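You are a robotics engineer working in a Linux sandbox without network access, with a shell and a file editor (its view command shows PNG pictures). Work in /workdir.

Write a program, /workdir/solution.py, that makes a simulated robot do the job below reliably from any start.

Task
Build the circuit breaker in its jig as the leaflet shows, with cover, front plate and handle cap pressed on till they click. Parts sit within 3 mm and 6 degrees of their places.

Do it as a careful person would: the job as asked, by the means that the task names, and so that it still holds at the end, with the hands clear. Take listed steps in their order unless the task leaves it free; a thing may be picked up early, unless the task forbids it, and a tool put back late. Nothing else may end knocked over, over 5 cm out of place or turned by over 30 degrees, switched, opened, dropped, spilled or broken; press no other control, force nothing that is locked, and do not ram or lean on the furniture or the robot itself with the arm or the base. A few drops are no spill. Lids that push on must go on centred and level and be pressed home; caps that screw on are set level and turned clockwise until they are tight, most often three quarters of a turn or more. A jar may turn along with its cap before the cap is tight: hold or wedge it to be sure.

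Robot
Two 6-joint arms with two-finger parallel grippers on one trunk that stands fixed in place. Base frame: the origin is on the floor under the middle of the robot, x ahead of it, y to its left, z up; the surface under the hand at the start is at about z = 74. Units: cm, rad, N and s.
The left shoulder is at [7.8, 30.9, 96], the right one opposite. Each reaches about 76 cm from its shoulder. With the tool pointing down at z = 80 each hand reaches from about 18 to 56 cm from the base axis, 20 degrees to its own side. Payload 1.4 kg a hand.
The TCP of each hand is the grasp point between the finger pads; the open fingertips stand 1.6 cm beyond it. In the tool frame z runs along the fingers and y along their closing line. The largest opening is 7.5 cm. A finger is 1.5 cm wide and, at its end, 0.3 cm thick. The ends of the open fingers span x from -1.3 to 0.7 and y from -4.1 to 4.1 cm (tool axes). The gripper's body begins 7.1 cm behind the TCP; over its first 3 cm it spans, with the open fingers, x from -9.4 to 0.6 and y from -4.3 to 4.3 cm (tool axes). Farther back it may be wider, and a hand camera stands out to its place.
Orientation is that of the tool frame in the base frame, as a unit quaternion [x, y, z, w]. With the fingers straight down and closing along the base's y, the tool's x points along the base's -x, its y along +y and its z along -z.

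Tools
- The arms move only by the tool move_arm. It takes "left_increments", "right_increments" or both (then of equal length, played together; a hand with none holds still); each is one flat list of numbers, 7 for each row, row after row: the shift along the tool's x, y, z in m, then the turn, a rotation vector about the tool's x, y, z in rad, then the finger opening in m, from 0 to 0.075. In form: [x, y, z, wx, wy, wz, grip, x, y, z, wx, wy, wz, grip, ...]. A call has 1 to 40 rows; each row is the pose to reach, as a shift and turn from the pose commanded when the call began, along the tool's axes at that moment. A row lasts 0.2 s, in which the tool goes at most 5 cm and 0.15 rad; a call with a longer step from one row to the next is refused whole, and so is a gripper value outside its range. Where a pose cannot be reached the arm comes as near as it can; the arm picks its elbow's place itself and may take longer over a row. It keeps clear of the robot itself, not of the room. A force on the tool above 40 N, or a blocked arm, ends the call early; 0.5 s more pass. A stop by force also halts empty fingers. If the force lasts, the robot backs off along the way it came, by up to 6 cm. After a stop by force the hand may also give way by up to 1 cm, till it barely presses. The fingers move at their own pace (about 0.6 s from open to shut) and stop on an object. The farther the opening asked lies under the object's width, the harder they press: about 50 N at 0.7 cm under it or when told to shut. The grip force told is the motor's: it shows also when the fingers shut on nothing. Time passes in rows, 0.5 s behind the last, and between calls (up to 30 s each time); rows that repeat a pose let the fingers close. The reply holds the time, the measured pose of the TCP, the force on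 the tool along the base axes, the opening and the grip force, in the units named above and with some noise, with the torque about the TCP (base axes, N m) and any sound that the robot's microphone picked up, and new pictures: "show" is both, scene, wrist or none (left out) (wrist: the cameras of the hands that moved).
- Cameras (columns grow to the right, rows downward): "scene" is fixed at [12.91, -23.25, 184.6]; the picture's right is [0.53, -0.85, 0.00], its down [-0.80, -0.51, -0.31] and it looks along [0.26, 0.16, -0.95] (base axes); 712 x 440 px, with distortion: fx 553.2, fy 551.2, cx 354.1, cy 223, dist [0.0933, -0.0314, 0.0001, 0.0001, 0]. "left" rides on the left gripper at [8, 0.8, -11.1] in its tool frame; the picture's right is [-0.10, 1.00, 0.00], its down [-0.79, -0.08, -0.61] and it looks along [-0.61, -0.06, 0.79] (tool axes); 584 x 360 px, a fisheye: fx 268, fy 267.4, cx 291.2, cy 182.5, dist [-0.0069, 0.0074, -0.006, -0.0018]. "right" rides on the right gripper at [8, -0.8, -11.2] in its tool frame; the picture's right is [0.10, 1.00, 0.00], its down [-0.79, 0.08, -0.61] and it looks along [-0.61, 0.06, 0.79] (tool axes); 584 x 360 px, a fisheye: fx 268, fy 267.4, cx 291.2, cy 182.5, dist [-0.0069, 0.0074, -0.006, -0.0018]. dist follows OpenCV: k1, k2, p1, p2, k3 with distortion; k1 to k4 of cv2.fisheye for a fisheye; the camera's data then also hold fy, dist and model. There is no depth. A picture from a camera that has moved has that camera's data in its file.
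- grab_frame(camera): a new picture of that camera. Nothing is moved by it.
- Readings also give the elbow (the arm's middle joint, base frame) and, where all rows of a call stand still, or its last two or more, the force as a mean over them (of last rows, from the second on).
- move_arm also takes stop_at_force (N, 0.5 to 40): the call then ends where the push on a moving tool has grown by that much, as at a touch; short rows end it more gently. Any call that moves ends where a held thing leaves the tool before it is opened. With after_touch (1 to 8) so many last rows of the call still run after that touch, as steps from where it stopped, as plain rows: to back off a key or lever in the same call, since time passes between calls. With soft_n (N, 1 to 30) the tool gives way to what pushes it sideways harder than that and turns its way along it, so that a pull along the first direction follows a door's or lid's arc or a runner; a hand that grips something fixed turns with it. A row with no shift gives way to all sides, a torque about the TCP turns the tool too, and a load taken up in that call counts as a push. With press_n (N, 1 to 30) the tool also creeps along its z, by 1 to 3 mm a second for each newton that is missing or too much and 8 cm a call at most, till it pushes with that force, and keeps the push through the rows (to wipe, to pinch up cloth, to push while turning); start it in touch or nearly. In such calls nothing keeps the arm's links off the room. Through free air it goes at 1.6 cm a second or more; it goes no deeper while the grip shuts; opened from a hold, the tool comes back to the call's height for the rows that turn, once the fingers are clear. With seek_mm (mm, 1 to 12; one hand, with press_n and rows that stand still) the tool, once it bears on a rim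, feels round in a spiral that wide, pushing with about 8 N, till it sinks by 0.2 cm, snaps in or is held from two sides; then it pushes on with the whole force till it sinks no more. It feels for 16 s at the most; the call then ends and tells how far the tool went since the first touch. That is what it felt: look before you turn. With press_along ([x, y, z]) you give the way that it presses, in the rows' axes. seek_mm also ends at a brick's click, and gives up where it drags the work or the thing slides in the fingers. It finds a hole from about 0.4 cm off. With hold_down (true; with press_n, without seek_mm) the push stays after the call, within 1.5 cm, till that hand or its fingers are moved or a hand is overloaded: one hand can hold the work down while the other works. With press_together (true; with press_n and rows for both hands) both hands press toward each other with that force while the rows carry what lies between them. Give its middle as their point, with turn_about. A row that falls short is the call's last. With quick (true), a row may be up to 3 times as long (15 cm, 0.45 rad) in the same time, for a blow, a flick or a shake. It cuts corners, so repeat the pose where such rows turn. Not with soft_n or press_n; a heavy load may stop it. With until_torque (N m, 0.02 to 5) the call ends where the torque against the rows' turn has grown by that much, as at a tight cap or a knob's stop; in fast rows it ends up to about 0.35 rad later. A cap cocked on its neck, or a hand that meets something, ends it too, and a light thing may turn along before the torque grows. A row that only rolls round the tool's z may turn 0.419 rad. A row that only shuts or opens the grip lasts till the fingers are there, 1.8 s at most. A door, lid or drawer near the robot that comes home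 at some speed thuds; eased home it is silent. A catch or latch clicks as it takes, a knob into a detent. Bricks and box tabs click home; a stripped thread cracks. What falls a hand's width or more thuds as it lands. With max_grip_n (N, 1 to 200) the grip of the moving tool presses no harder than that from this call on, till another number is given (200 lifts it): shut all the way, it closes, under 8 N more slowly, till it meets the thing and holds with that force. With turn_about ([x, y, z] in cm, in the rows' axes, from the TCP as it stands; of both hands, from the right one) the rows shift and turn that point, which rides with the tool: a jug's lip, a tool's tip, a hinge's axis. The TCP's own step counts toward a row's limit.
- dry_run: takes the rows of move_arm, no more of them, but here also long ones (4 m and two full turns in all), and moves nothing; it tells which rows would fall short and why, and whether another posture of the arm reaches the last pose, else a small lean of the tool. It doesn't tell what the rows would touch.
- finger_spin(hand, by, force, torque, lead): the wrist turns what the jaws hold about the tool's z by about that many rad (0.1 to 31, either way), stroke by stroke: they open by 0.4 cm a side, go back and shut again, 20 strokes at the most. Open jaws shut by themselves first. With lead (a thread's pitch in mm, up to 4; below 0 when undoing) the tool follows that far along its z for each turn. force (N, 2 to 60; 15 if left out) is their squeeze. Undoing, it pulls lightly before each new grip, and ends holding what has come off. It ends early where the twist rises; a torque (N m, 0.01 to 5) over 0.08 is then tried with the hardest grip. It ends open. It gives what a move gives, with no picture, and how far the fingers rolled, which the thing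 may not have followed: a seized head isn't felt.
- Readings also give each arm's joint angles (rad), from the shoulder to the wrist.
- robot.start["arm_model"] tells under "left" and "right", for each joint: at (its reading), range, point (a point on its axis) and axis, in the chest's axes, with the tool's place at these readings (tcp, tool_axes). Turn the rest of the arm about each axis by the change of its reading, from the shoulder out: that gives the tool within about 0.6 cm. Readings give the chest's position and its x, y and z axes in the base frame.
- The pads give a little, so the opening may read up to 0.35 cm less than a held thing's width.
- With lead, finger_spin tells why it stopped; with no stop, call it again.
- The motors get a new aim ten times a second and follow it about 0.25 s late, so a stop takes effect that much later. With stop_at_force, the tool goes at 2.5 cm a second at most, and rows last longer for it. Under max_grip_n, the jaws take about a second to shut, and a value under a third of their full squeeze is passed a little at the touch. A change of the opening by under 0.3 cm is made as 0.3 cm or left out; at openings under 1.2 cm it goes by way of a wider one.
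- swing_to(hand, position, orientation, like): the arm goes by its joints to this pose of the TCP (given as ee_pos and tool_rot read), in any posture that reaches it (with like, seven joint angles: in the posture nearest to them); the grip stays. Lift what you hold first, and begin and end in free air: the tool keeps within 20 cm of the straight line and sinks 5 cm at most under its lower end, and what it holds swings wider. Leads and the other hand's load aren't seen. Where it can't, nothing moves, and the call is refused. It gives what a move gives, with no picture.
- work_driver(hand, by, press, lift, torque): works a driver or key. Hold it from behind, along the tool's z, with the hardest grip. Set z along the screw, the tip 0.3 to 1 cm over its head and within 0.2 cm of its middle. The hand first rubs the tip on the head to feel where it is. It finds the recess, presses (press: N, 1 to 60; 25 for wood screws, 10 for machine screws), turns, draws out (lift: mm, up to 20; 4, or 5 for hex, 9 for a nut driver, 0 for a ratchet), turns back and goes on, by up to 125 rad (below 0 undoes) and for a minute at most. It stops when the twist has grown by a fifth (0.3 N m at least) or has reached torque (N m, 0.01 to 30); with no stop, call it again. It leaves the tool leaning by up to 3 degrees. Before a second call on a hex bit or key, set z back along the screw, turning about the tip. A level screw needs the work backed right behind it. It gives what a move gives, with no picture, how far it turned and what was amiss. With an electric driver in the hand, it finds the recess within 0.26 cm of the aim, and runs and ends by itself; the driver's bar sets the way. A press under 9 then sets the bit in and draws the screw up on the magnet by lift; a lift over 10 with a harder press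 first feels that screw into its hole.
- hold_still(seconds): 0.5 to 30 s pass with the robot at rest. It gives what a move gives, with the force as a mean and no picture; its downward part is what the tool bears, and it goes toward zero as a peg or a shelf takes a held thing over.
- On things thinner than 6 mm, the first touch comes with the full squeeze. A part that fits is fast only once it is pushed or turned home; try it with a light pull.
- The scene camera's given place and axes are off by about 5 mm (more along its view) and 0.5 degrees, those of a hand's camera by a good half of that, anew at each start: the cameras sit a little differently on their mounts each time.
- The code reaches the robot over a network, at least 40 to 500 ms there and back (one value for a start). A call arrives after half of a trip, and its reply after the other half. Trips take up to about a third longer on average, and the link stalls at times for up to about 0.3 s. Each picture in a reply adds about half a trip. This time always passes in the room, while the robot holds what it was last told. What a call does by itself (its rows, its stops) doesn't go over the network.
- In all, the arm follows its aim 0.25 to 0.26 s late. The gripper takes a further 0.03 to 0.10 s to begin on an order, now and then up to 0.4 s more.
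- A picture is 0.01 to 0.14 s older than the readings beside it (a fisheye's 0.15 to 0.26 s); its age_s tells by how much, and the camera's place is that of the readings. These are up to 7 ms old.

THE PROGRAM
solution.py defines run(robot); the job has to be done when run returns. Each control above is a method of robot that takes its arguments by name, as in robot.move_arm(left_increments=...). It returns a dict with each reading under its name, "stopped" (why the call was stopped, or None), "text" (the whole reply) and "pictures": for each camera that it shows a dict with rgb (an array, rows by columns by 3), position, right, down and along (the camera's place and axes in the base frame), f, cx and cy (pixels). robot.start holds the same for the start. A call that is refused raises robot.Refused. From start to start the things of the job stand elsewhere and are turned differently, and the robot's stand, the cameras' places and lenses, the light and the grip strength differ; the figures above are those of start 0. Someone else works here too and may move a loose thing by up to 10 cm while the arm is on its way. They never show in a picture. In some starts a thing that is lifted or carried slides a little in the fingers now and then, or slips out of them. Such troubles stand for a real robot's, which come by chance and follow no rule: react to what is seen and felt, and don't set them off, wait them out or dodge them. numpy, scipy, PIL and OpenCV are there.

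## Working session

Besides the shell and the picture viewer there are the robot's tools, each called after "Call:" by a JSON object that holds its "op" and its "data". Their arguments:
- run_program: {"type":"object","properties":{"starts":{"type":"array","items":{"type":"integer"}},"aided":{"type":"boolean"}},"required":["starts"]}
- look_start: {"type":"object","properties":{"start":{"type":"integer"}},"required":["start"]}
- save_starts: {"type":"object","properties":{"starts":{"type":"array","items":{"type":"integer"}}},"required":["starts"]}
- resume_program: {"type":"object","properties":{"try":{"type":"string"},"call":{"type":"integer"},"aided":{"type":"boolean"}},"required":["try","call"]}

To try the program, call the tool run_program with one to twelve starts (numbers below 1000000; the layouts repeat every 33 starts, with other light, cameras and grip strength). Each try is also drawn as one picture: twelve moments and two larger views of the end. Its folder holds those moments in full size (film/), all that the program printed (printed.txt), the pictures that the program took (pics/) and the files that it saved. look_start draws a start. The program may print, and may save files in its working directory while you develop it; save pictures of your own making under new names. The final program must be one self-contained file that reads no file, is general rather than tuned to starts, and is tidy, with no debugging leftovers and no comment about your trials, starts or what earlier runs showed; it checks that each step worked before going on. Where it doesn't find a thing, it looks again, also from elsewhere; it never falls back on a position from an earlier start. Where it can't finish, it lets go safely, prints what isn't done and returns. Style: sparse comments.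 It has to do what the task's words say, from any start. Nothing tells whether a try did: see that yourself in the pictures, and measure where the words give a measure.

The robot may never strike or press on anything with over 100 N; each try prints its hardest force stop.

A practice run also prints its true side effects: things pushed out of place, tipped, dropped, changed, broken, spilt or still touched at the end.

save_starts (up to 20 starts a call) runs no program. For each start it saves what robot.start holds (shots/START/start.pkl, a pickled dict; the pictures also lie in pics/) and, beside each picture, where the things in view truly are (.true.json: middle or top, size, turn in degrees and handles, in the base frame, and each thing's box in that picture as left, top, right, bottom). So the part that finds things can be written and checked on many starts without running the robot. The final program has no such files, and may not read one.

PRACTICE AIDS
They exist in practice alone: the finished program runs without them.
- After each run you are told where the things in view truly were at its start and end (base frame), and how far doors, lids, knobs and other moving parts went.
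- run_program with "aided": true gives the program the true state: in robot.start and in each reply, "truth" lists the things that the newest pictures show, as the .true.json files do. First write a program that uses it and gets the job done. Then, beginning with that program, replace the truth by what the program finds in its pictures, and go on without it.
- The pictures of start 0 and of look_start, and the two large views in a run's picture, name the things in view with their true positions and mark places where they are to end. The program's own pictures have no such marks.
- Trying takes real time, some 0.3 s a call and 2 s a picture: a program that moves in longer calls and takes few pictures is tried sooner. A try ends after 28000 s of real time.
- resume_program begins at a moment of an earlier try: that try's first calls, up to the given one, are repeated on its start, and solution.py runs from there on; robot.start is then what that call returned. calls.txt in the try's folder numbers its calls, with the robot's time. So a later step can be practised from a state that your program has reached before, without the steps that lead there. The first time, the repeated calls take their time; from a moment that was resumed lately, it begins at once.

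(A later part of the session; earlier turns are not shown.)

```bash
cd /workdir && cat src/l_work.py
```

```text
# ---------------------------------------------------------------- taking and putting down

def stand_off(world, plan):
    arm, tool, relief = plan.arm, plan.thing.place @ plan.grasp, world.relief()
    arm.grip = plan.opening
    top = shifted(tool, EZ * (relief.headroom(arm, tool) + 0.7))
    for back in (3, 1.5, 0):
        way = np.array([shifted(top, -tool[:3, 2] * s) for s in np.linspace(0, back, 4)])
        if arm.room(way).min() > 0 and relief.air(arm, way).min() > 0.5:
            break
    return way[-1]


def grab(world, plan):
    arm, thing = plan.arm, plan.thing
    tool, high = thing.place @ plan.grasp, np.inf
    for allowed in (0.3, 0.35, 0.5, 0.6):
        arm.stroke(tool, world.relief().headroom(arm, tool))
        off = untwist(inv(tool) @ arm.tool)
        say('   at', off[:3], np.degrees(off[3:]), arm.force)
        before, high = high, arm.tool[2, 3] - tool[2, 3]
        down = high < max(0.7, before - 0.25) and norm(arm.learn(0.7, 0.7)) < allowed
        if down or high > max(0.7, before - 0.25):
            break
    if not down:
        raise Trouble('the fingers do not get down round the %s' % thing.kind.name, thing.middle)
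    if plan.grasps is PINCHES:
        arm.lower(shifted(tool, -EZ), 1)
    arm.set_grip(0)
    say('   grip %.2f of %.2f' % (arm.opening, plan.width))
    if not max(plan.width - 0.4, plan.width / 3) < arm.opening < plan.span + 0.3:
        arm.release(plan.opening)
        raise Trouble('the fingers missed the %s' % thing.kind.name, thing.middle)
    world.things.remove(thing)
    for other in filter(is_stray, world.things):
        other.sure &= norm(other.middle - thing.middle) > 8
    arm.held = Held(world, arm, thing, inv(plan.shut @ twist(untwist(inv(tool) @ arm.tool) * (1, 0, 1, 0, 1, 0))))


def fetch(world, plan, wary):
    arm, thing = plan.arm, plan.thing
    near = stand_off(world, plan)
    world.travel(arm, shifted(near, EZ * 2), plan.opening)
    arm.rehearse(near)
    if is_stray(thing):
        return grab(world, plan)
    view = arm.picture()
    confirm(world, view, thing)
    signs = cap_signs(world, view, thing) if thing.kind is CAP else [0]
    if signs[0] < max(signs) - 0.4:
        thing.sure = False
        raise Trouble('the handle cap lies another way round')
    if wary and intruder(world, view, (thing.place @ plan.grasp)[:3, 3], 7, thing):
        raise Trouble('something stands next to the %s' % thing.kind.name, thing.middle)
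    grab(world, plan)


def hand_over(world, plan):
    """Each hand comes in from its own side; the one that gives keeps still till the other has hold."""
    giver, onward, taker = plan.arm, plan.onward, plan.onward.arm
    offered, away = plan.goal @ inv(giver.held.place), EY * 8 * np.sign(giver.chain.base[1])
    waiting = shifted(plan.goal @ onward.grasp, EZ * 6 - away)
    world.travel(giver, shifted(offered, away))
    world.drive(taker, waiting, onward.opening)
    giver.slide(offered)
    onward.thing = Thing(BARRIER, giver.tool @ giver.held.place)
    world.things.append(onward.thing)
    try:
        near = stand_off(world, onward)
        taker.slide(near)
        taker.rehearse(near)
        grab(world, onward)
    except Trouble as trouble:
        world.things.remove(onward.thing)
        taker.slide(shifted(taker.tool, EZ * 3))
        taker.slide(waiting)
        raise Trouble(str(trouble))
    giver.release(giver.opening + 1.6)
    giver.slide(giver.tool @ pose(EZ * -5), 1.5)
    giver.slide(shifted(giver.tool, away))


def let_go(world, arm, place, host=None):
    """Opens the fingers as wide as there is room for and takes the hand up. Gives the part and the pose that it was let go at."""
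    held, relief = arm.held, world.relief()
    arm.relax()
    tool = arm.tool
    least = np.clip(relief.gap(tool, held.width + 0.4), 0.05, 0.35) - 0.05
    spreads = list(itertools.takewhile(lambda s: relief.gap(tool, held.width + s + 0.4) > least, np.arange(0.3, 2, 0.2)))
    thing = Thing(held.kind, place, host, True)
    thing.home = True if not host or held.kind.clicks and arm.clicked else None
    world.things.append(thing)
    arm.release(held.width + max(spreads + [0.6]))
    arm.slide(shifted(arm.tool, EZ * (world.relief().headroom(arm, arm.tool) + 1)), 1.2)
    return thing, tool


def put_down(world, arm, goal, wary):
    held, kind = arm.held, arm.held.kind
    tool = goal @ inv(held.place)
    near = shifted(tool, EZ * (world.relief().headroom(arm, tool) + 2.5))
    world.travel(arm, shifted(near, EZ * 2))
    arm.rehearse(near)
    view = arm.picture()
    held.slid(world, view)
    middle = apply(goal, kind.shape.centre)
    if wary and intruder(world, view, middle, kind.shape.radius + 3):
        raise Trouble('the spot for the %s is not free' % kind.name, middle)
    tool = goal @ inv(held.place)
    if arm.room(tool) < -0.1 or world.relief().gap(tool, held.width) < -0.3:
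        tool = shifted(near, -EZ * (apply(near @ held.place, kind.shape.points)[:, 2].min() - TABLE))
    arm.stroke(shifted(tool, -EZ * 0.6), near[2, 3] - tool[2, 3] - 1)
    place, rest = arm.tool @ held.place, kind.rests[rest_of(kind, goal)]
    say('   down', (place - goal)[:3, 3], arm.force)
    if arm.tool[2, 3] > tool[2, 3] + 0.7:
        raise Trouble('the spot for the %s is not free' % kind.name, middle)
    level = turn(EZ, heading(place @ inv(rest))) @ rest
    let_go(world, arm, shifted(level, (apply(place, kind.balance) - apply(level, kind.balance)) * (1, 1, 0) + EZ * TABLE))
    if kind is BARRIER:
        look_again(world, middle)


def set_aside(world, arm):
    """Puts what the hand holds on a free spot of the table."""
    kind, relief = arm.held.kind, world.relief()
    rest = kind.rests[rest_of(kind, arm.tool @ arm.held.place)]
    goals = np.array([shifted(turn(EZ, a), spot) @ pose(-apply(rest, kind.shape.centre) * (1, 1, 0)) @ rest
                      for spot in free_spots(world, kind, relief) for a in range(0, 360, 15)])
    tools = goals @ inv(arm.held.place)
    cost = strain(arm, tools, 4) + np.linalg.norm(tools[:, :3, 3] - arm.tool[:3, 3], axis=1) / 30 + DICE.random(len(tools))
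    put_down(world, arm, goals[np.argmin(cost + 9 * np.maximum(0.2 - relief.gap(tools, arm.opening + 1.5), 0))], False)


# ---------------------------------------------------------------- fitting a part in

class Doubt:
    """How far a part may truly be from where it is believed to be, narrowed down by where it comes to rest."""

    SPOTS = np.array(list(itertools.product(np.arange(-0.48, 0.5, 0.04), repeat=2)))

    def __init__(self, sight, vague):
        self.errors = (DICE.standard_t(4, (3000, 3)) * 0.05 + DICE.standard_t(3, (3000, 1)) * 0.1 * sight) * vague
        self.short, self.weights = 0.4 * DICE.random(3000) ** 4, np.ones(3000)

    def passing(self, xy, play, blur):
        off = np.abs(xy[..., None, :] + self.errors[:, :2])
        return 0.9 / (1 + np.exp(np.minimum((off - play) / blur, 30))).prod(-1)

    def aim(self, gates):
        return self.SPOTS[np.argmax(self.passing(self.SPOTS, gates[:, 1:].min(0), 0.03) @ self.weights)]

    def through(self, rest, gates, lowest, highest):
        """Takes in where the part came to rest; gives the chance that it has passed these guides."""
        z, free, held_up = rest[2] + self.errors[:, 2], 1, 0.003
        for level, *play in gates:
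            passes = self.passing(rest[:2], play, 0.02)
            held_up, free = held_up + free * (1 - passes) * np.exp(-0.5 * ((z - level) / 0.1) ** 2), free * passes
        down = free * np.exp(-0.5 * ((z - np.clip(z, lowest, highest + self.short)) / 0.1) ** 2)
        self.weights, chance = self.weights * (held_up + down), self.weights @ down
        return chance / self.weights.sum()


def peck(arm, seat, top, levels):
    """Lowers the held part over its seat from level to level, till it is held up. Gives where it has got to."""
    levels = np.hstack([levels[0]] + [np.linspace(a, b, int((a - b) / 1.2) + 2)[1:] for a, b in zip(levels, levels[1:])])
    for k, z in enumerate(levels):
        tool = shifted(seat @ inv(arm.held.place), EZ * z)
        if k:
            arm.lower(tool, levels[k - 1] - z)
        else:
            arm.stroke(tool, top - z)
            arm.learn(0.3)
        off = untwist(inv(seat) @ arm.tool @ arm.held.place)
        say('   peck', off[:3], np.degrees(off[3:]), '%.2f' % z, arm.force, arm.clicked)
        if off[2] > z + 0.5:
            break
    return off[:3]


def feel_in(world, plan):
    """Brings the held part down into its seat, a little aside each time that it comes to rest on a rim."""
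    arm, held, kind, relief = plan.arm, plan.arm.held, plan.thing.kind, world.relief()
    seat, doubt, arm.clicked = world.jig.place @ plan.goal, None, False
    tool = seat @ inv(held.place)
    top = max(relief.headroom(arm, tool), kind.gates[0, 0] + 0.6)
    edge_on = kind is BARRIER or abs(tool[0, :3] @ held.sight) > 0.74
    world.travel(arm, shifted(tool, EZ * (top + 2.3)))
    arm.rehearse(shifted(tool, EZ * (top + 0.3)))

    def hover():
        arm.slide(shifted(arm.tool, EZ * (max(top + 1.5, 5.5) - (arm.tool @ held.place - seat)[2, 3])), 1.5)

    for attempt in range(24):
        moved = not doubt
        if kind is BARRIER:
            hover()
        if attempt % 3 == 1 or not doubt:
            view = arm.picture()
            seen = find_seat(world, view, kind, plan.goal)
            seat = seat @ twist(untwist(inv(seat) @ seen) / 2) if doubt else seen
            moved |= held.slid(world, view)
        if edge_on and moved and kind is not BARRIER:
            hover()
        if edge_on and moved or kind is BARRIER:
            side = side_view(world, arm, plan.goal)
            moved |= bool(side) and measure_held(world, arm, side, plan.goal, seat, 0 if moved else 0.2)
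        if moved:
            tool = world.jig.place @ plan.goal @ inv(held.place)
            doubt = Doubt(held.deep * held.sight @ held.place[:3, :3], held.vague)
            drop = max(0.1 - relief.holding(tool, held.width), 0)
            if drop > max(kind.drop + 0.3, kind.gates[-1, 0] / 2) or arm.room(tool) < -0.1:
                raise Trouble('the %s sits badly in the fingers' % kind.name)
            top = max(relief.headroom(arm, tool), kind.gates[0, 0] + 0.6)
            floor = drop - 0.3 if drop > 0.3 else -0.9
            gates = kind.gates[kind.gates[:, 0] > min(floor + 0.25, kind.gates[0, 0] - 0.01)]
        aim = doubt.aim(gates)
        rest = peck(arm, seat @ pose((*aim, 0)), top, sorted({max(z - 0.9, floor) for z in (*gates[:, 0], 0)}, reverse=True))
        chance = doubt.through(rest + (*aim, 0), gates, -9 if drop else 0, max(drop, 0.3 * kind.clicks))
        say('   aim', aim, 'through %.2f drop %.2f' % (chance, drop))
        if chance > max(0.9 - 0.1 * attempt, 0.5) or arm.clicked and kind.clicks:
            return
    raise Trouble('the %s does not go in' % kind.name)


def push(world, arm, tool, width, forces):
    """Presses with the fingertips on the top of a part, over where they held it."""
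    opening, back = arm.grip, arm.tool
    arm.set_grip(width - 1.1)
    arm.stroke(shifted(tool, -EZ * (world.relief().gap(tool, arm.grip) + 0.4)), 2.4)
    arm.press(apply(arm.tool, (0.1, 0, 1.6)), forces)
    arm.slide(back, 1.2)
    arm.set_grip(opening)


def take_back(world, plan, thing, place, grasp):
    """Takes hold again of a part that lies askew in its seat."""
    again = copy.copy(plan)
    again.thing, again.opening, again.grasp, again.shut = thing, plan.arm.grip, grasp, grasp
    seat, thing.local = thing.local, place
    try:
        grab(world, again)
    finally:
        thing.local = seat


def settle(world, plan, thing, tool, fussy):
    """Sees to it that a part which was let go at that pose is home."""
    arm, kind, back, opening = plan.arm, thing.kind, plan.arm.tool, plan.arm.grip
    for pushes in range(3):
        home, place = sits(world, arm, thing)
        if home and not kind.clicks:
            thing.local = place
            return
        say('   DOES NOT SIT')
        off = np.full(6, 9) if place is None else np.abs(untwist(inv(thing.local) @ place))
        if (off > (1.2, 1.2, 3, 0.3, 0.3, 0.3)).any():
            raise Trouble('the %s is not in its place' % kind.name)
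        if norm(arm.tool - back) > 1:
            world.travel(arm, shifted(back, EZ * 2), opening)
            arm.slide(back)
        if pushes == 2 or off[:2].max() > 0.5:
            break
        push(world, arm, tool, plan.width, FIRM if kind.clicks else (8,))
        if kind.clicks and arm.clicked:
            return
    if fussy:
        take_back(world, plan, thing, place, inv(thing.place) @ tool)
        raise Trouble('the %s does not sit right' % kind.name)
    world.doubts.append('the %s may not be home' % kind.name)


def insert(world, plan, fussy):
    arm, held, kind, seat = plan.arm, plan.arm.held, plan.thing.kind, world.jig.place @ plan.goal
    try:
        feel_in(world, plan)
    except Trouble:
        if not arm.held and norm((arm.tool @ held.place - seat)[:2, 3]) < 4:
            world.things.append(Thing(kind, plan.goal, world.jig, True))
            world.things[-1].home = None
        raise
    if kind.clicks and not arm.clicked:
        arm.press(apply(arm.tool @ held.place, kind.shape.centre), FIRM)
        if not arm.clicked and norm((arm.tool @ held.place - seat)[:3, 3]) > 0.8:
            raise Trouble('the %s does not click' % kind.name)
    say('   end', untwist(inv(seat) @ arm.tool @ held.place)[:3])
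    thing, tool = let_go(world, arm, plan.goal, world.jig)
    if not thing.home:
        settle(world, plan, thing, tool, fussy)
        thing.home = True


def empty_hands(world):
    for arm in world.arms:
        if arm.held:
            set_aside(world, arm)


def next_move(world, kind, seat):
    things = [t for t in world.all(kind) if t.host is not world.jig]
    if not things:
        look_everywhere(world)
        raise Trouble('no %s is to be seen' % kind.name)
    for thing in things:
        if not thing.sure:
            (examine_barrier if kind is BARRIER else examine)(world, thing)
    return plan_move(world, things, seat)


def carry_out(world, plan, troubles):
    """Does what is left to do of a plan."""
    if not any(arm.held for arm in world.arms):
        fetch(world, plan, troubles < 2)
    if plan.onward and plan.arm.held:
        hand_over(world, plan)
    plan = plan.onward or plan
    if plan.drop is None:
        put_down(world, plan.arm, plan.goal, troubles < 2)
    else:
        insert(world, plan, troubles < 6)
        if plan.thing.kind in ORDER[:ORDER.index(COVER)]:
            check_neighbours(world, plan.arm)


def put_right(world):
    """Looks after the parts in the jig that may not be home, and takes out one that is not. Gives that move."""
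    for thing in [t for t in world.things if t.home is None]:
        recheck(world, thing)
    for thing in [t for t in world.things if not t.home]:
        plan = relay(world, thing, rest=rest_of(thing.kind, thing.place))
        if np.isinf(plan.cost):
            raise Trouble('the %s lies askew in the jig, out of reach of the fingers' % thing.kind.name)
        thing.home = None
        return plan


def advance(world):
    """Brings the next part to its seat, by way of other spots on the table where need be."""
    troubles, spot, plan, left = 0, None, None, len(open_steps(world))
    for _ in range(18):
        try:
            if spot is not None:
                look_again(world, spot)
                spot = None
            mark(world, troubles)
            if not any(arm.held and arm.held.kind is BARRIER and arm.held.troubles < 2 for arm in world.arms):
                plan = None
                empty_hands(world)
                world.solve(1)
                plan = put_right(world)
                if not plan and len(open_steps(world)) < left:
                    return
                plan = plan or next_move(world, *open_steps(world)[0])
            say(plan.thing.kind.name, (plan.onward or plan).goal[:3, 3], describe(world, plan))
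            carry_out(world, plan, troubles)
        except Trouble as trouble:
            say('TROUBLE', trouble)
            troubles, spot = troubles + 1, trouble.spot
            if troubles > 8:
                raise
            if plan:
                plan.shun()
            for arm in world.arms:
                if arm.held:
                    arm.held.troubles += 1
    raise Trouble('a part cannot be brought to its place')


def clear_away(world):
    for _ in range(4):
        try:
            empty_hands(world)
            for arm in world.arms:
                world.park(arm)
            return
        except Trouble as trouble:
            print('While clearing away:', trouble)


def open_steps(world):
    return [(kind, seat) for kind in ORDER for seat in kind.seats if not world.all(JIG) or not world.occupant(kind, seat)]


def run(robot):
    world = World(robot)
    try:
        take_stock(world)
        while open_steps(world):
            advance(world)
    except Trouble as trouble:
        print('Stopped: %s. Not fitted: %s.' % (trouble, ', '.join(kind.name for kind, _ in open_steps(world))))
    clear_away(world)
    if world.doubts:
        print('Not sure: %s.' % '; '.join(world.doubts))
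    elif not open_steps(world):
        print('The circuit breaker is built.')
```

```bash
cd /workdir && cat src/k_close.py
```

```text
# ---------------------------------------------------------------- close looks

def line_of_sight(view, fit):
    sight = apply(fit.place, fit.focus) - view.place[:3, 3]
    return sight / norm(sight)


def levelled(view, fit, thing, doubt=0.04):
    """How far to move a fit along its line of sight towards the thing's height: a part's size tells its distance poorly."""
    focus, sight = apply(fit.place, fit.focus), line_of_sight(view, fit)
    back = norm(focus - view.place[:3, 3]) * swell(thing.kind, sight)
    rise = apply(thing.place, fit.focus)[2] - focus[2] - back * sight[2]
    return sight * (back + rise * sight[2] / (sight[2] ** 2 + doubt + (tilt(view.tool @ DOWN) / 45) ** 2))


def sight(world, view, thing, place, reach):
    """The thing near that place, as a close picture shows it: (score, fit)."""
    shape, hidden = thing.kind.shape, world.scene(view, [thing])
    middle = pose(apply(place, shape.centre))
    poses = [middle @ turn(EZ, a) @ inv(middle) @ place for a in (0, -10, 10, -20, 20)[:1 if thing.kind is RACK else 5]]
    likeness, guess = search(view, shape, poses, reach, hidden)[0]
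    fit = Fit(view, [(shape, place)] + hidden, (2, 2, 0.25, 0.004, 0.004, 0.3), (6, 4, 3, 2, 2, 2), guess=guess)
    say('   sight %.2f+%.2f' % (likeness, fit.score), (fit.place - place)[:3, 3], '%.1f' % heading(fit.place @ inv(place)))
    return likeness + fit.score, fit


def confirm(world, view, thing):
    """Corrects the place of a part, and the calibration for this posture, from a close picture. A barrier goes by its slot."""
    thing = thing.host or thing
    fallen = tilt(thing.place) > 45 and thing.kind is not CAP
    if thing.kind is not JIG:
        score, fit = sight(world, view, thing, thing.place, 0.5 if thing.kind is RACK else 1.5)
        if score < (0.7 if fallen or thing.kind in (TOGGLE, RACK) else 1.0):
            raise Trouble('the %s is not where it was' % thing.kind.name, thing.middle)
        place = shifted(fit.place, levelled(view, fit, thing))
        world.move(thing, shifted(place, EZ * (thing.place - place)[2, 3]))
        if fit.score < 0.6 or fallen:
            return
        world.sightings.append(Sighting(view, thing, fit))
    fit = Fit(view, world.case(view), (0.6, 0.6, 0.4, 0.008, 0.008, 0.02), (8, 6, 4, 3, 2, 2))
    if fit.score > 0.65 and fit.seen > 150:
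        world.sightings.append(Sighting(view, world.jig, fit))
    before, place = view.tool, thing.place
    world.solve()
    view.arm.locate(view)
    say('   solved', (view.tool - before)[:3, 3], (thing.place - place)[:3, 3])


def intruder(world, view, point, radius, own=None):
    """Whether something that is not known stands near a point."""
    spots = [spot for spot in blobs(world, [view], 3.5) if norm((spot - point)[:2]) < radius]
    return any(not own or cv2.pointPolygonTest(footprint(own), tuple(spot[:2]), True) < -1 for spot in spots)


def lettering(view, kind, place):
    """How well the top of a part matches its label, read upright."""
    text, width = kind.label
    ink = cv2.putText(np.zeros((120, 300), np.uint8), text, (20, 90), cv2.FONT_HERSHEY_SIMPLEX, 3, 255, 13)
    x, y, w, h = cv2.boundingRect(ink)
    ink = cv2.resize(ink[y:y + h, x:x + w], (int(width / 0.04), 15), interpolation=cv2.INTER_AREA)
    ink = cv2.GaussianBlur(np.pad(ink, 3).astype(np.float32), (0, 0), 1.2)
    x, y = np.meshgrid(np.arange(0.6, -0.61, -0.04), np.arange(1, -1.01, -0.04), indexing='ij')
    top = np.stack([x, y, 0 * x + kind.shape.hi[2]], -1)
    seen = view.sample(view.pixels(apply(place, top)).reshape(*x.shape, 2))[..., 0]
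    return np.abs(cv2.matchTemplate(seen, ink, cv2.TM_CCOEFF_NORMED)).max()


def ridge(profile):
    return profile - np.maximum(np.minimum.accumulate(profile), np.minimum.accumulate(profile[::-1])[::-1])


def cap_signs(world, view, thing):
    """How much a picture speaks for each way round of the cap: its top has a white line, its foot the socket."""
    x, y = np.meshgrid(np.linspace(-0.5, 0.5, 21), np.linspace(-0.75, 0.75, 11), indexing='ij')
    eye, signs = view.place[:3, 3], np.zeros(4)
    for k, place in enumerate(thing.place @ CAP.twins):
        points = apply(place, np.c_[x.ravel(), y.ravel(), np.full(x.size, CAP.shape.hi[2])])
        far = np.linalg.norm(points - eye, axis=1)
        rays = (points - eye) / far[:, None]
        facing = -rays.mean(0) @ place[:3, 2]
        if facing > 0.3 and (cast(world.scene(view, [thing]), eye, rays)[0] < far).mean() < 0.1:
            red, green, _ = np.moveaxis(view.sample(view.pixels(points).reshape(*x.shape, 2)), -1, 0)
            pale, middle = green[:, 1:-1].mean(1) / (red[:, 1:-1].mean(1) + 1), red[7:14].mean(0)
            hollow = 1 - middle[4:7].mean() / (min(middle[:2].mean(), middle[-2:].mean()) + 1)
            if ridge(pale).max() > 0.15:
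                signs[k] += 2.5
            elif hollow > 0.11:
                signs[k - 2] += min(7 * hollow, 2.5)
            elif facing > 0.45:
                signs[[k, k - 2]] -= 0.5
    return signs


def spine_step(world, view, thing, place):
    """How much a picture speaks for a barrier lying that way round: the step of its spine shows as a thin line."""
    x, z = np.meshgrid(np.arange(-2.56, -1.3, 0.04), np.arange(0.5, 5.2, 0.2))
    eye = view.place[:3, 3]
    ahead = apply(inv(place), eye) - (-1.96, 0, 2.8)
    points = apply(place, np.stack([x, 0 * x + 0.14 * np.sign(ahead[1]), z], -1)).reshape(-1, 3)
    far, uv = np.linalg.norm(points - eye, axis=1), view.pixels(points)
    clear = view.inside(uv) & (cast(world.scene(view, [thing]), eye, (points - eye) / far[:, None])[0] > far)
    rows = clear.reshape(x.shape).all(1)
    if rows.sum() < 6 or ahead[0] < 0.2 * norm(ahead) or abs(ahead[1]) < 0.3 * norm(ahead):
        return 0
    light = np.median(np.log(view.sample(uv.reshape(*x.shape, 2)).sum(2)[rows] + 30), 0)
    return np.clip(max(ridge(light)[6:-8].max(), ridge(-light)[6:-8].max()) / 0.04 - 1, -0.5, 1.5)


def top_edge(view, place):
    """How thick the top of a standing barrier shows at its one end, in the middle and at its other end."""
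    x, y = np.meshgrid(np.linspace(-2.6, 2.6, 53), np.linspace(-0.46, 0.46, 47), indexing='ij')
    light = view.sample(view.pixels(apply(place, np.stack([x, y, 0 * x + 5.6], -1))).reshape(*x.shape, 2))[..., ::2].sum(2)
    slopes = [np.gradient(zone.mean(0)) for zone in (light[:5], light[12:-12], light[-5:])]
    return np.array([(slope[23:].argmin() + 23 - slope[:23].argmax()) * 0.02 for slope in slopes])


def examine_barrier(world, thing):
    """Finds anew, from near by, how a stray barrier lies and where its spine is."""
    middle, views = thing.middle, []
    for arm, bearing in itertools.product(world.nearest_arms(middle), (0, 45, -45, 90, -90, 130, -130)):
        if len(views) < 5:
            views += clearest(world, world.look(arm, middle, 17, 0, 20, bearing), middle, 2, [thing])
    world.things.remove(thing)
    fit = max(barrier_fits(world, views, np.r_[middle[:2], TABLE]), key=lambda f: f.score * f.seen, default=None)
    if not fit or fit.score < 0.4:
        raise Trouble('the phase barrier is not where it was', middle)
    world.things.append(thing)
    thing.local = max(fit.place @ BARRIER.twins, key=lambda t: t[2, 2])
    places = [fit_barrier(world, [view], thing.place, (0.4, 0.4, 0.2, 0.03, 0.03, 0.03), [thing]).place for view in views]
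    evidence = np.sum([[spine_step(world, view, thing, way) for way in place @ BARRIER.twins] for view, place in zip(views, places)], 0)
    say('   barrier %.2f' % fit.score, thing.middle, thing.place[2, :3], evidence)
    if thing.place[2, 2] > 0.8:
        thick = np.median([top_edge(view, place) for view, place in zip(views, places)], 0)
        evidence = evidence + 3 * np.array([(1, -0.5, -0.5), (0.4, 0.4, 0.4), (-0.5, -0.5, 1), (0, 0, 0)]) @ (thick - 0.3) / 0.2 - (1, 2, 1, 0)
        say('   top', thick, evidence)
    place = thing.place @ BARRIER.twins[evidence.argmax()]
    thing.local, thing.sure = place if place[2, 2] > 0 else place @ CAPSIZE, True


def examine(world, thing):
    """Settles which way round a part stands that looks much the same when turned."""
    kind, evidence = thing.kind, np.zeros(len(thing.kind.twins))
    for arm, bearing in itertools.product(world.nearest_arms(thing.middle), (0, 90, -90, 45, -45, 130, -130)):
        views = world.look(arm, thing.middle, 16, 0, 25 if kind is CAP else 10, bearing)
        for view in clearest(world, views, thing.middle, kind.shape.radius, [thing]):
            if kind is TOGGLE:
                scores = np.array([sight(world, view, thing, way, 1.5)[0] for way in thing.place @ kind.twins])
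                if scores.max() < 0.65:
                    raise Trouble('the %s is not where it was' % kind.name, thing.middle)
                evidence += 8 * scores
                continue
            confirm(world, view, thing)
            if kind is CAP:
                evidence += cap_signs(world, view, thing)
            else:
                evidence += [10 * lettering(view, kind, way) for way in thing.place @ kind.twins]
        say('   examine', kind.name, evidence)
        if np.diff(np.sort(evidence))[-1] > 1:
            break
    world.move(thing, thing.place @ kind.twins[evidence.argmax()])
    thing.sure = True


def look_again(world, spot):
    """Forgets the loose parts round a spot that are no longer there, and finds them anew."""
    spot, views = np.r_[spot[:2], TABLE], []
    for arm, (far, lean, bearing) in itertools.product(world.nearest_arms(spot), ((30, 0, 0), (26, 10, 60), (26, 10, -60))):
        if len(views) < 3:
            views += world.look(arm, spot, far, 0, lean, bearing)
    spots = [spot]
    for thing in [t for t in world.things if t.kind in ORDER and t.host is not world.jig]:
        seeing = clearest(world, views, thing.middle, thing.kind.shape.radius, [thing])[:3]
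        if seeing and norm(thing.middle - spot) < 18:
            score, fits = judge(world, thing, seeing, 1.0)
            say('   still there?', thing.kind.name, thing.middle, '%.2f' % score, np.array([fit.score for fit in fits]))
            if max(fit.score for fit in fits) < 0.4 if thing.host else score < 1.0 or norm((thing.middle - spot)[:2]) < 1:
                world.things.remove(thing)
                spots.append(thing.middle)
    detect_missing(world, views, spots)


def look_everywhere(world):
    """Looks over the whole table for what is missing, from other places each time."""
    views = [view for arm in world.arms for spot in SURVEY[arm.side]
             for view in world.look(arm, np.r_[spot + DICE.uniform(-5, 5, 2), TABLE], 28, DICE.uniform(-40, 40))]
    detect_missing(world, views, [world.jig.middle])


def texture(view):
    detail = np.log(view.rgb + 15)
    detail -= cv2.GaussianBlur(detail, (0, 0), 2.5)
    return detail / np.sqrt(cv2.GaussianBlur((detail ** 2).sum(2), (0, 0), 4) + 0.002)[..., None]


class Held(Thing):
    """A part in the fingers; its place is given in the tool's frame.

    vague, deep: how much less sure that is than after a plain grip, all round and along the camera's line of sight.
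    """

    def __init__(self, world, arm, thing, guess):
        super().__init__(thing.kind, guess)
        self.width, self.troubles, ahead = arm.opening, 0, apply(guess, thing.kind.shape.centre) - arm.eye[:3, 3]
        self.vague, self.deep = 1, 2.5 if thing.kind is BARRIER else 1 + (tilt(arm.tool @ DOWN) / 40) ** 2
        self.bias, self.sight = ahead * swell(thing.kind, arm.tool[:3, :3] @ ahead), ahead / norm(ahead)
        if thing.kind is not BARRIER:
            view = arm.picture()
            fit = self.fit(world, view, (0.4, 0.05, 0.3, 0.003, 0.006, 0.006), view.tool)
            self.bias = levelled(view, fit, thing, 0.35) @ view.tool[:3, :3]
            change = untwist(inv(guess) @ shifted(inv(view.tool) @ fit.place, self.bias))
            self.local = guess @ twist(change * np.clip(fit.score / 0.3 - 1, 0, 1))
            self.remember(view, fit)
            off = untwist(self.local @ inv(guess))
            say('   held %.2f' % fit.score, off[:3], np.degrees(off[3:]), 'bias %.2f' % self.bias[2])

    def shown(self, view):
        return self.kind.shape, view.tool @ shifted(self.local, -self.bias)

    def fit(self, world, view, spread, frame, guess=None):
        return Fit(view, [self.shown(view)] + world.scene(view, [self]), spread, (8, 6, 4, 3, 2, 2), frame, guess)

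    def remember(self, view, fit):
        window = np.stack(np.meshgrid(np.arange(120, 460), np.arange(60, 330)), -1)
        which = cast([self.shown(view), (hand(round(view.opening, 1)), view.tool)], view.place[:3, 3], view.rays(window))[3]
        part, fingers = (cv2.dilate(np.float32(which == k).reshape(window.shape[:2]), np.ones((n, n))) for k, n in ((0, 3), (1, 5)))
        self.mask = part * (1 - fingers)
        self.look = texture(view)[60:330, 120:460] * self.mask[..., None]
        self.score, self.sight = fit.score, line_of_sight(view, fit) @ view.tool[:3, :3]

    def still(self, view):
        """Whether the part shows on the very pixels that it did."""
        now = texture(view)[35:355, 114:466]
        scale = (self.look ** 2).sum() * cv2.matchTemplate((now ** 2).sum(2), self.mask, cv2.TM_CCORR)
        match = cv2.matchTemplate(now, self.look, cv2.TM_CCORR) / np.sqrt(np.maximum(scale, 1e-6))
        say('   still %.2f of %.2f' % (match[24:27, 5:8].max(), match.max()))
        return match[24:27, 5:8].max() >= max(match.max(), 0.35)

    def slid(self, world, view):
        """Whether the part has slid in the fingers; if so, its place follows."""
        if self.kind is BARRIER or self.still(view):
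            return False
        shape, across = self.kind.shape, np.cross(view.tool[:3, 1], EZ)
        upright = pose(view.tool[:3, 3], np.c_[across / norm(across), view.tool[:3, 1], np.cross(across / norm(across), view.tool[:3, 1])])
        fit = self.fit(world, view, (0.1, 0.03, 0.4, 0.003, 0.02, 0.006), upright)
        if fit.score < 0.75 * self.score:
            poses = [view.tool @ turn(EY, a) @ self.local for a in (0, -10, 10, -20, 20, -35, 35)]
            others = [self.fit(world, view, (1, 0.03, 1, 0.003, 0.5, 0.006), upright, guess)
                      for _, guess in search(view, shape, poses, 1.5, world.scene(view, [self]))[:3]]
            fit = max([fit] + [other for other in others if other.score > fit.score + 0.15], key=lambda f: f.score)
        seen = shifted(inv(view.tool) @ fit.place, self.bias)
        moved = np.sqrt((np.cross(apply(seen, shape.marks) - apply(self.local, shape.marks), self.sight) ** 2).sum(1).mean())
        off = untwist(seen @ inv(self.local))
        say('   hand %.2f' % fit.score, off[:3], np.degrees(off[3:]), 'moved %.2f' % moved)
        if fit.score < 0.4 or moved < 0.1:
            return False
        self.local, self.vague = seen, 1.6
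        self.remember(view, fit)
        return True


def side_viewpoint(world, arm, tool, goal):
    """From where the other hand sees a place in the jig from the side, well clear of this one."""
    other, point = world.other(arm), apply(world.jig.place @ goal, EZ * 5)
    (x, y, _), way = point - other.chain.base, -EY * np.sign(other.chain.base[1])
    across, taken = 90 * way[1] - np.degrees(np.arctan2(y, x)), cKDTree(apply(tool, HAND_POINTS))
    for far, lean, share in itertools.product((26, 31, 36, 41), (35, 25), (0.7, 0.4, 1, 0.2)):
        t = world.viewpoint(other, point, far, 0, lean, across * share)
        if t is not None and extent(t[None], other.grip, way) + extent(tool[None], arm.grip, -way) < 0:
            if taken.query(apply(t, np.vstack([HAND_POINTS, finger_points(other.grip)])))[0].min() > 8:
                return t


def side_view(world, arm, goal):
    """The other hand's picture of a place in the jig, if it gets one."""
    other, viewpoint = world.other(arm), side_viewpoint(world, arm, arm.tool, goal)
    if viewpoint is None:
        world.park(other)
        return None
    if norm((other.tool - viewpoint)[:3, 3]) > 2:
        world.drive(other, viewpoint)
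    view = other.picture()
    view.beside = [(hand(round(arm.opening, 1)), arm.tool)]
    return view


def find_square(view, place, hidden, reach, angles, cell=0.05):
    """A barrier shows as a plain square, whatever lies behind it. Gives (score, its shift and turn in its own plane)."""
    shape, eye, slack, found = BARRIER.shape, view.place[:3, 3], int(reach / cell), []
    middle = place @ pose(shape.centre)
    face = 0.14 * np.sign(apply(inv(middle), eye)[1])
    wide, high = np.rint(np.ptp(shape.points, axis=0)[::2] / cell).astype(int) + 1
    x, z = np.meshgrid(*[(np.arange(n + 2 * slack) - (n - 1) / 2 - slack) * cell for n in (wide, high)])
    sides, ends, inner = np.zeros((3, high, wide), np.float32)
    sides[:, [0, -1]], ends[[0, -1]], inner[5:-5, 5:-5] = 1, 1, -0.06
    for angle in np.radians(angles):
        points = apply(middle @ twist(np.r_[0, face, 0, 0, angle, 0]), np.stack([x, 0 * x, z], -1))
        rays = (points - eye)[::4, ::4]
        far = np.linalg.norm(rays, axis=2)
        clear = cast(hidden, eye, (rays / far[..., None]).reshape(-1, 3))[0].reshape(far.shape) > far - 0.1
        clear = cv2.resize(cv2.erode(clear.astype(np.float32), np.ones((5, 5))), x.shape[::-1])
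        if not (clear[np.hypot(x, z) < 2] > 0.5).any():
            continue
        seen = np.log(view.sample(view.pixels(points).reshape(*x.shape, 2)) + 15)
        dz, dx = (np.linalg.norm(d, axis=2) / cell for d in np.gradient(seen, axis=(0, 1)))
        unlike = np.linalg.norm(seen - np.median(seen[(np.hypot(x, z) < 2) & (clear > 0.5)], axis=0), axis=2)
        total = sum(cv2.matchTemplate(np.float32(np.tanh(m) * clear), t, cv2.TM_CCORR)
                    for m, t in ((dx / 0.8, sides), (dz / 0.8, ends), (np.maximum(unlike / 0.2 - 1, 0), inner)))
        row, col = np.unravel_index(total.argmax(), total.shape)
        length = ((sides + ends) * clear[row:row + high, col:col + wide]).sum()
        shift = rot(EY * angle) @ (np.array([col - slack, 0, row - slack]) * cell)
        found.append((total.max(), total.max() / max(length, 100), np.r_[shift, 0, angle, 0]))
    return max(found, key=lambda f: f[0], default=(0, 0, np.zeros(6)))[1:]


def measure_held(world, arm, view, goal, seat, least):
    """Corrects the place of a part in the fingers by how the side view shows it over its seat. Gives whether it has."""
    held, middle = arm.held, pose(arm.held.kind.shape.centre)
    place, hidden = find_seat(world, view, held.kind, goal) @ inv(seat) @ arm.tool @ held.place, world.scene(view)
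    if held.kind is BARRIER:
        score, change = find_square(view, place, hidden, 0.8, np.arange(-6, 6.1, 0.5))
        if score < 0.5 or np.abs(change[[0, 2, 4]] / (0.8, 0.8, 0.1)).max() > 0.9:
            change = find_square(view, place, hidden, 2.2, np.arange(-36, 37, 2), 0.1)[1]
            score, more = find_square(view, place @ middle @ twist(change) @ inv(middle), hidden, 0.3, np.arange(-2, 2.1, 0.5))
            change = untwist(twist(change) @ twist(more))
    else:
        fit = Fit(view, [(held.kind.shape, place)] + hidden, (0.4, 0.1, 0.2, 0.003, 0.02, 0.006), (8, 6, 4, 3, 2, 2))
        score, change = fit.score - 0.1, untwist(inv(place @ middle) @ fit.place @ middle) * (1, 0, 0.5, 0, 1, 0)
    say('   side %.2f' % score, change[:3], np.degrees(change[3:]))
    if score < 0.45 or norm(change * (1, 1, 0.5, 0, 2.8, 0)) < least:
        return False
    held.local, held.deep = held.local @ middle @ twist(change) @ inv(middle), 0.6
    held.bias = held.bias + held.local[:3, :3] @ change[:3]
    return True


def barrier_sits(world, view, thing):
    seat = find_seat(world, view, BARRIER, thing.local)
    score, off = find_square(view, seat, world.scene(view, [thing]), 1.2, np.arange(-12, 12.1))
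    say('   side sits %.2f' % score, off[:3], np.degrees(off[3:]))
    return score > 0.3 and norm(off[:3]) < 0.35 and abs(off[4]) < 0.1


def find_seat(world, view, kind, goal):
    """Where the picture puts a place in the jig."""
    jig, reaches, shapes = world.jig, (6, 4, 3, 2, 2, 2), world.case(view)
    frame = pose((jig.place @ goal)[:3, 3])
    fit = Fit(view, shapes, (0.3, 0.3, 0.2, 0.004, 0.004, 0.008), reaches, frame)
    for step in (0.5, 1, 1.5):
        if fit.score < 0.66 - step / 8 and fit.seen > 80:
            fit = max([fit] + [Fit(view, shapes, (0.6, 0.6, 0.3, 0.006, 0.006, 0.012), reaches, frame, shifted(jig.place, step * d))
                               for d in (EX, -EX, EY, -EY)], key=lambda f: f.score * (f.seen > 80))
    if fit.score > 0.65 and fit.seen > 80:
        world.sightings.append(Sighting(view, jig, fit))
    place = fit.place if fit.score > 0.4 and fit.seen > 40 else jig.place
    off = untwist(inv(goal) @ inv(jig.place) @ fit.place @ goal)
    say('   jig %.2f %d' % (fit.score, fit.seen), off[:3], np.degrees(off[3:]))
    for host in world.all(kind.host):
        shapes = [(host.kind.shape, place @ host.local)] + world.scene(view, [host])
        fit = Fit(view, shapes, (0.06, 0.06, 0.002, 0.0002, 0.0002, 0.01), reaches[2:])
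        off = untwist(inv(place @ host.kind.seats[0]) @ fit.place)
        say('   host %.2f %d' % (fit.score, fit.seen), off[:3], np.degrees(off[3:]))
        place = (fit.place if fit.score > 0.4 else place @ host.local) @ inv(host.kind.seats[0])
    return place @ goal


def whereabouts(world, views, thing):
    """Whether these pictures together show a part in its seat, and where in the jig, if at all. No more are taken than needed."""
    shape, middle, place, weight, pull = thing.kind.shape, pose(thing.kind.shape.centre), None, 0, 0
    play = np.diag([0.1, 0.1, 0.06, *[0.035 if thing.kind is BARRIER else 0.012] * 2, 0.03]) ** 2
    for view in views:
        seat, hidden = find_seat(world, view, thing.kind, thing.seat), world.scene(view, [thing])
        fit = Fit(view, [(shape, seat)] + hidden, (0.3, 0.3, 0.3, 0.05, 0.05, 0.05), (8, 6, 4, 3, 2, 2))
        if fit.score < 0.45 and fit.seen > 20:
            poses = [seat @ middle @ turn(axis, a) @ inv(middle) for axis in (EX, EY, EZ) for a in (-16, -6, 6, 16)]
            fit = max([fit] + [Fit(view, [(shape, seat)] + hidden, (1, 1, 1, 0.2, 0.2, 0.2), (6, 4, 3, 2, 2, 2), guess=guess)
                               for _, guess in search(view, shape, poses, 2.5)[:3]], key=lambda f: f.score * (f.seen > 20))
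        say('   sits %.2f %d' % (fit.score, fit.seen))
        if fit.score > 0.45:
            sighting, to_middle = Sighting(view, thing, fit), adjoint(inv(middle))
            sure = np.linalg.inv(to_middle @ np.linalg.inv(sighting.white.T @ sighting.white) @ to_middle.T + play / 2)
            weight, pull = weight + sure, pull + sure @ to_middle @ (untwist(inv(seat) @ view.place @ inv(sighting.back)) + sighting.pull)
            off = np.linalg.solve(weight, pull)
            misfit = off @ np.linalg.solve(np.linalg.inv(weight) + play / 2, off)
            say('   off', off[:3], np.degrees(off[3:]), 'misfit %.1f' % misfit)
            if misfit < 12:
                return True, thing.seat @ twist(np.clip(off, -0.12, 0.12) * (1, 1, 0, 0, 0, 1))
            place = thing.seat @ middle @ twist(off) @ inv(middle)
    return place is not None and norm(off[:3]) < 0.2 and norm(off[3:]) < 0.07, place


def views_round(world, arms, thing):
    for arm, bearing in itertools.product(arms, (0, 70, -70)):
        views = world.look(arm, thing.middle, 20, 0, 20, bearing)
        yield from clearest(world, views, thing.middle + EZ * thing.kind.shape.centre[2], 1, [thing])


def sits(world, arm, thing):
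    """The whereabouts of a part that this hand has let go, as seen from over it or else from farther off."""
    side = thing.kind is BARRIER and side_view(world, arm, thing.local)
    if side and barrier_sits(world, side, thing):
        return True, thing.local
    return whereabouts(world, itertools.chain([] if side else [arm.picture()], views_round(world, [arm], thing)), thing)


def recheck(world, thing):
    """Finds out whether a part is home or lies near its seat; if it is not to be seen there, it is forgotten."""
    home, place = whereabouts(world, views_round(world, world.nearest_arms(thing.middle), thing), thing)
    if place is None:
        world.things.remove(thing)
        raise Trouble('the %s is not in its place' % thing.kind.name, thing.middle)
    thing.home, thing.local = home and not thing.kind.clicks, place


def check_neighbours(world, arm):
    """Casts doubt on the parts that were fitted before and no longer show where they should."""
    view = arm.latest
    jig = find_seat(world, view, JIG, np.eye(4))
    for thing in [t for t in world.things[:-1] if t.host is world.jig]:
        fit = Fit(view, [(thing.kind.shape, jig @ thing.local)] + world.scene(view, [thing]),
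                  (0.1, 0.1, 0.03, 0.003, 0.003, 0.02), (4, 3, 2, 2))
        if fit.seen > 60 and fit.score < 0.3:
            say('   GONE?', thing.kind.name, thing.local[:3, 3], '%.2f %d' % (fit.score, fit.seen))
            thing.home = None
```

```bash
cd /workdir && cat t47.py && grep -n "SQUARE\|CAPSIZE\|^BARRIER" -A2 src/c_parts.py src/b_shape.py | head -40 && grep -n "def detect_barrier" -B32 -A40 src/i_find.py
```

```text
import dev;dev.LOUD=False
from dev import *
from t46 import *
def job(c):
    s,ns=c;w,V,th=load_case(s,ns[:5]);V0=list(V)
    w.look=lambda *a:[V.pop(0)] if V else []
    out=[];dev.say=lambda *a:out.append(' '.join(map(str,a)))
    try: examine_barrier(w,th)
    except Trouble as e: return '%d:%d gone'%(s,ns[0])
    return '%d:%d'%(s,ns[0])+' '.join(out)
if __name__=='__main__':
    pick={(1,57),(1,100),(1,193),(2,57),(2,157),(3,57),(3,100),(3,196),(4,56),(4,102),(4,205),(4,457),(6,57),(6,235),(7,57),(7,111),(7,420),(10,57),(12,57),(12,140),(12,439),(14,57),(14,389),(19,56),(19,189),(22,56),(22,131)}
    for t in pmap(job,[c for c in cases() if (c[0],c[1][0]) in pick]): print(t)
src/c_parts.py:127:BARRIER = Kind('phase barrier', [box('grey', -2.75, -1.96, -0.25, 0.25, 0, 5.6), box('grey', -1.96, 2.75, -0.14, 0.14, 0, 5.6)],
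src/c_parts.py-128-               'grey', 4, [(10.03, -1.7, 1.31), (10.03, 1.7, 1.31), (-10.03, 1.7, 1.31, 180), (-10.03, -1.7, 1.31, 180)],
src/c_parts.py-129-               [('y', 0, -1.96, 2.75, -0.14, 0.14, 0, 5.6)], [(2.31, 0.12, 0.08)], twins=(EY, (0, 90, 180, 270)))
src/c_parts.py:130:SQUARE = Shape([box('grey', -2.75, 2.75, -0.16, 0.16, 0, 5.6)], plain=True)
src/c_parts.py:131:CAPSIZE = pose(2 * BARRIER.shape.centre * EZ) @ turn(EX, 180)
src/c_parts.py-132-LEAFLET = Kind('leaflet', [('paper', apply(turn(EY, -60), box('paper', 0, 29.7, -21, 21, -0.3, 0)[1]))], 'paper')
src/c_parts.py-133-STAND = Shape([box('paper', x, 19, -21, 21, 0, min(1.73 * x + 1, 26)) for x in np.arange(0, 15, 0.5)], step=99)
231-            if score > least and thing.kind in missing(world) and not any(
232-                    overlap(thing, t) for t in world.things if t.kind is not LEAFLET):
233-                world.things.append(thing)
234-                world.sightings += sightings
235-                if thing.kind is RACK:
236-                    slots = turn(EZ, 180 * (abs(heading(thing.place)) > 90))
237-                    world.things += [Thing(BARRIER, slots @ seat, thing, True) for seat in RACK.seats]
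238-        world.solve(3)
239-
240-
241-def fit_barrier(world, views, place, spread, skip=()):
242-    (view, others), *more = [(view, world.scene(view, skip)) for view in views]
243-    return Fit(view, [(SQUARE, place)] + others, spread, (14, 10, 8, 6, 4, 3, 2, 2), pose(apply(place, SQUARE.centre)), more=more)
244-
245-
246-def barrier_fits(world, views, spot):
247-    """The readings of the views as a barrier near a spot, which may stand, lean or lie, on the table or on other things."""
248-    shape, views = BARRIER.shape, clearest(world, views, spot + EZ * 3, BARRIER.shape.radius)[:4]
249-    poses = [pose(spot + EZ * 2.5) @ turn(EZ, yaw) @ turn(EX, lean) @ turn(EY, spin) @ pose(-shape.centre)
250-             for lean, spin, yaw in itertools.product(range(0, 91, 15), (0, 30, 60), range(0, 360, 15))
251-             if (lean > 0 or yaw < 180) and (lean < 90 or yaw < 90 and not spin)]
252-    for view in views[:3]:
253-        eye = view.place[:3, 3]
254-        found = search(view, shape, poses, 8, world.scene(view), 14, [(shape, t.place) for t in world.all(BARRIER)])
255-        found.sort(key=lambda f: -f[0] * (abs(f[1][:3, 1] @ (spot - eye)) / norm(spot - eye) + 0.1))
256-        for (likeness, t), floor in itertools.product(found[:4], (0.2, 1.5, 4, 7)):
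257-            ray = apply(t, shape.centre) - eye
258-            t = shifted(t, ray * (TABLE + floor - apply(t, shape.points)[:, 2].min()) / ray[2])
259-            if likeness > 0.2:
260-                yield fit_barrier(world, views, t, (1, 1, 1, 0.3, 0.3, 0.3))
261-
262-
263:def detect_barrier(world, views, spots):
264-    """Finds a barrier that has left the rack, near these spots or wherever something unknown shows."""
265-    spots = [spot * (1, 1, 0) + EZ * TABLE for spot in spots + [t.middle for t in world.all(RACK)] + blobs(world, views)]
266-    spots = [spot for k, spot in enumerate(spots) if all(norm(spot - other) > 4 for other in spots[:k])]
267-    relief = world.relief(world.all(RACK) + world.all(BARRIER))
268-    for fit in sorted((fit for spot in spots for fit in barrier_fits(world, views, spot)), key=lambda f: -f.score * f.seen):
269-        thing = Thing(BARRIER, fit.place)
270-        sunk = relief.over(apply(fit.place, BARRIER.shape.marks)[:, None], relief.fine) < -1
271-        on_mat = world.inland.flat[np.linalg.norm(GROUND - thing.middle, axis=2).argmin()] > 0
272-        say('   barrier? %.2f %d' % (fit.score, fit.score * fit.seen), thing.middle, 'lean %.0f' % np.degrees(np.arcsin(abs(fit.place[2, 1]))), '%.2f' % sunk.mean(), on_mat)
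273-        if fit.score * fit.seen < 80:
274-            return
275-        if on_mat and sunk.mean() < 0.25 and all(norm(thing.middle - t.middle) > 0.8 for t in world.all(BARRIER)):
276-            world.things.append(thing)
277-            return
278-
279-
280-def detect_missing(world, views, spots):
281-    for fallen in (False, True):
282-        detect(world, views, fallen)
283-    for _ in range(BARRIER.count):
284-        before = len(world.things)
285-        if BARRIER in missing(world):
286-            detect_barrier(world, views, spots)
287-        if len(world.things) == before:
288-            break
289-    say('   looked; missing', [k.name for k in missing(world)])
290-
291-
292-def take_stock(world):
293-    views = survey(world)
294-    find_leaflet(world, views)
295-    detect(world, views)
296-    for _ in range(2):
297-        world.sightings = [s for s in world.sightings if s.thing.kind is JIG]
298-        for view in views:
299-            observe(world, view, [t for t in world.things if t.kind not in (JIG, LEAFLET) and not t.host])
300-        world.solve(3)
301-    for arm in world.arms[::-1]:
302-        for view in world.look(arm, world.jig.middle, 32, 0, 40):
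303-            sight_jig(world, view, world.jig.place, 2)
```

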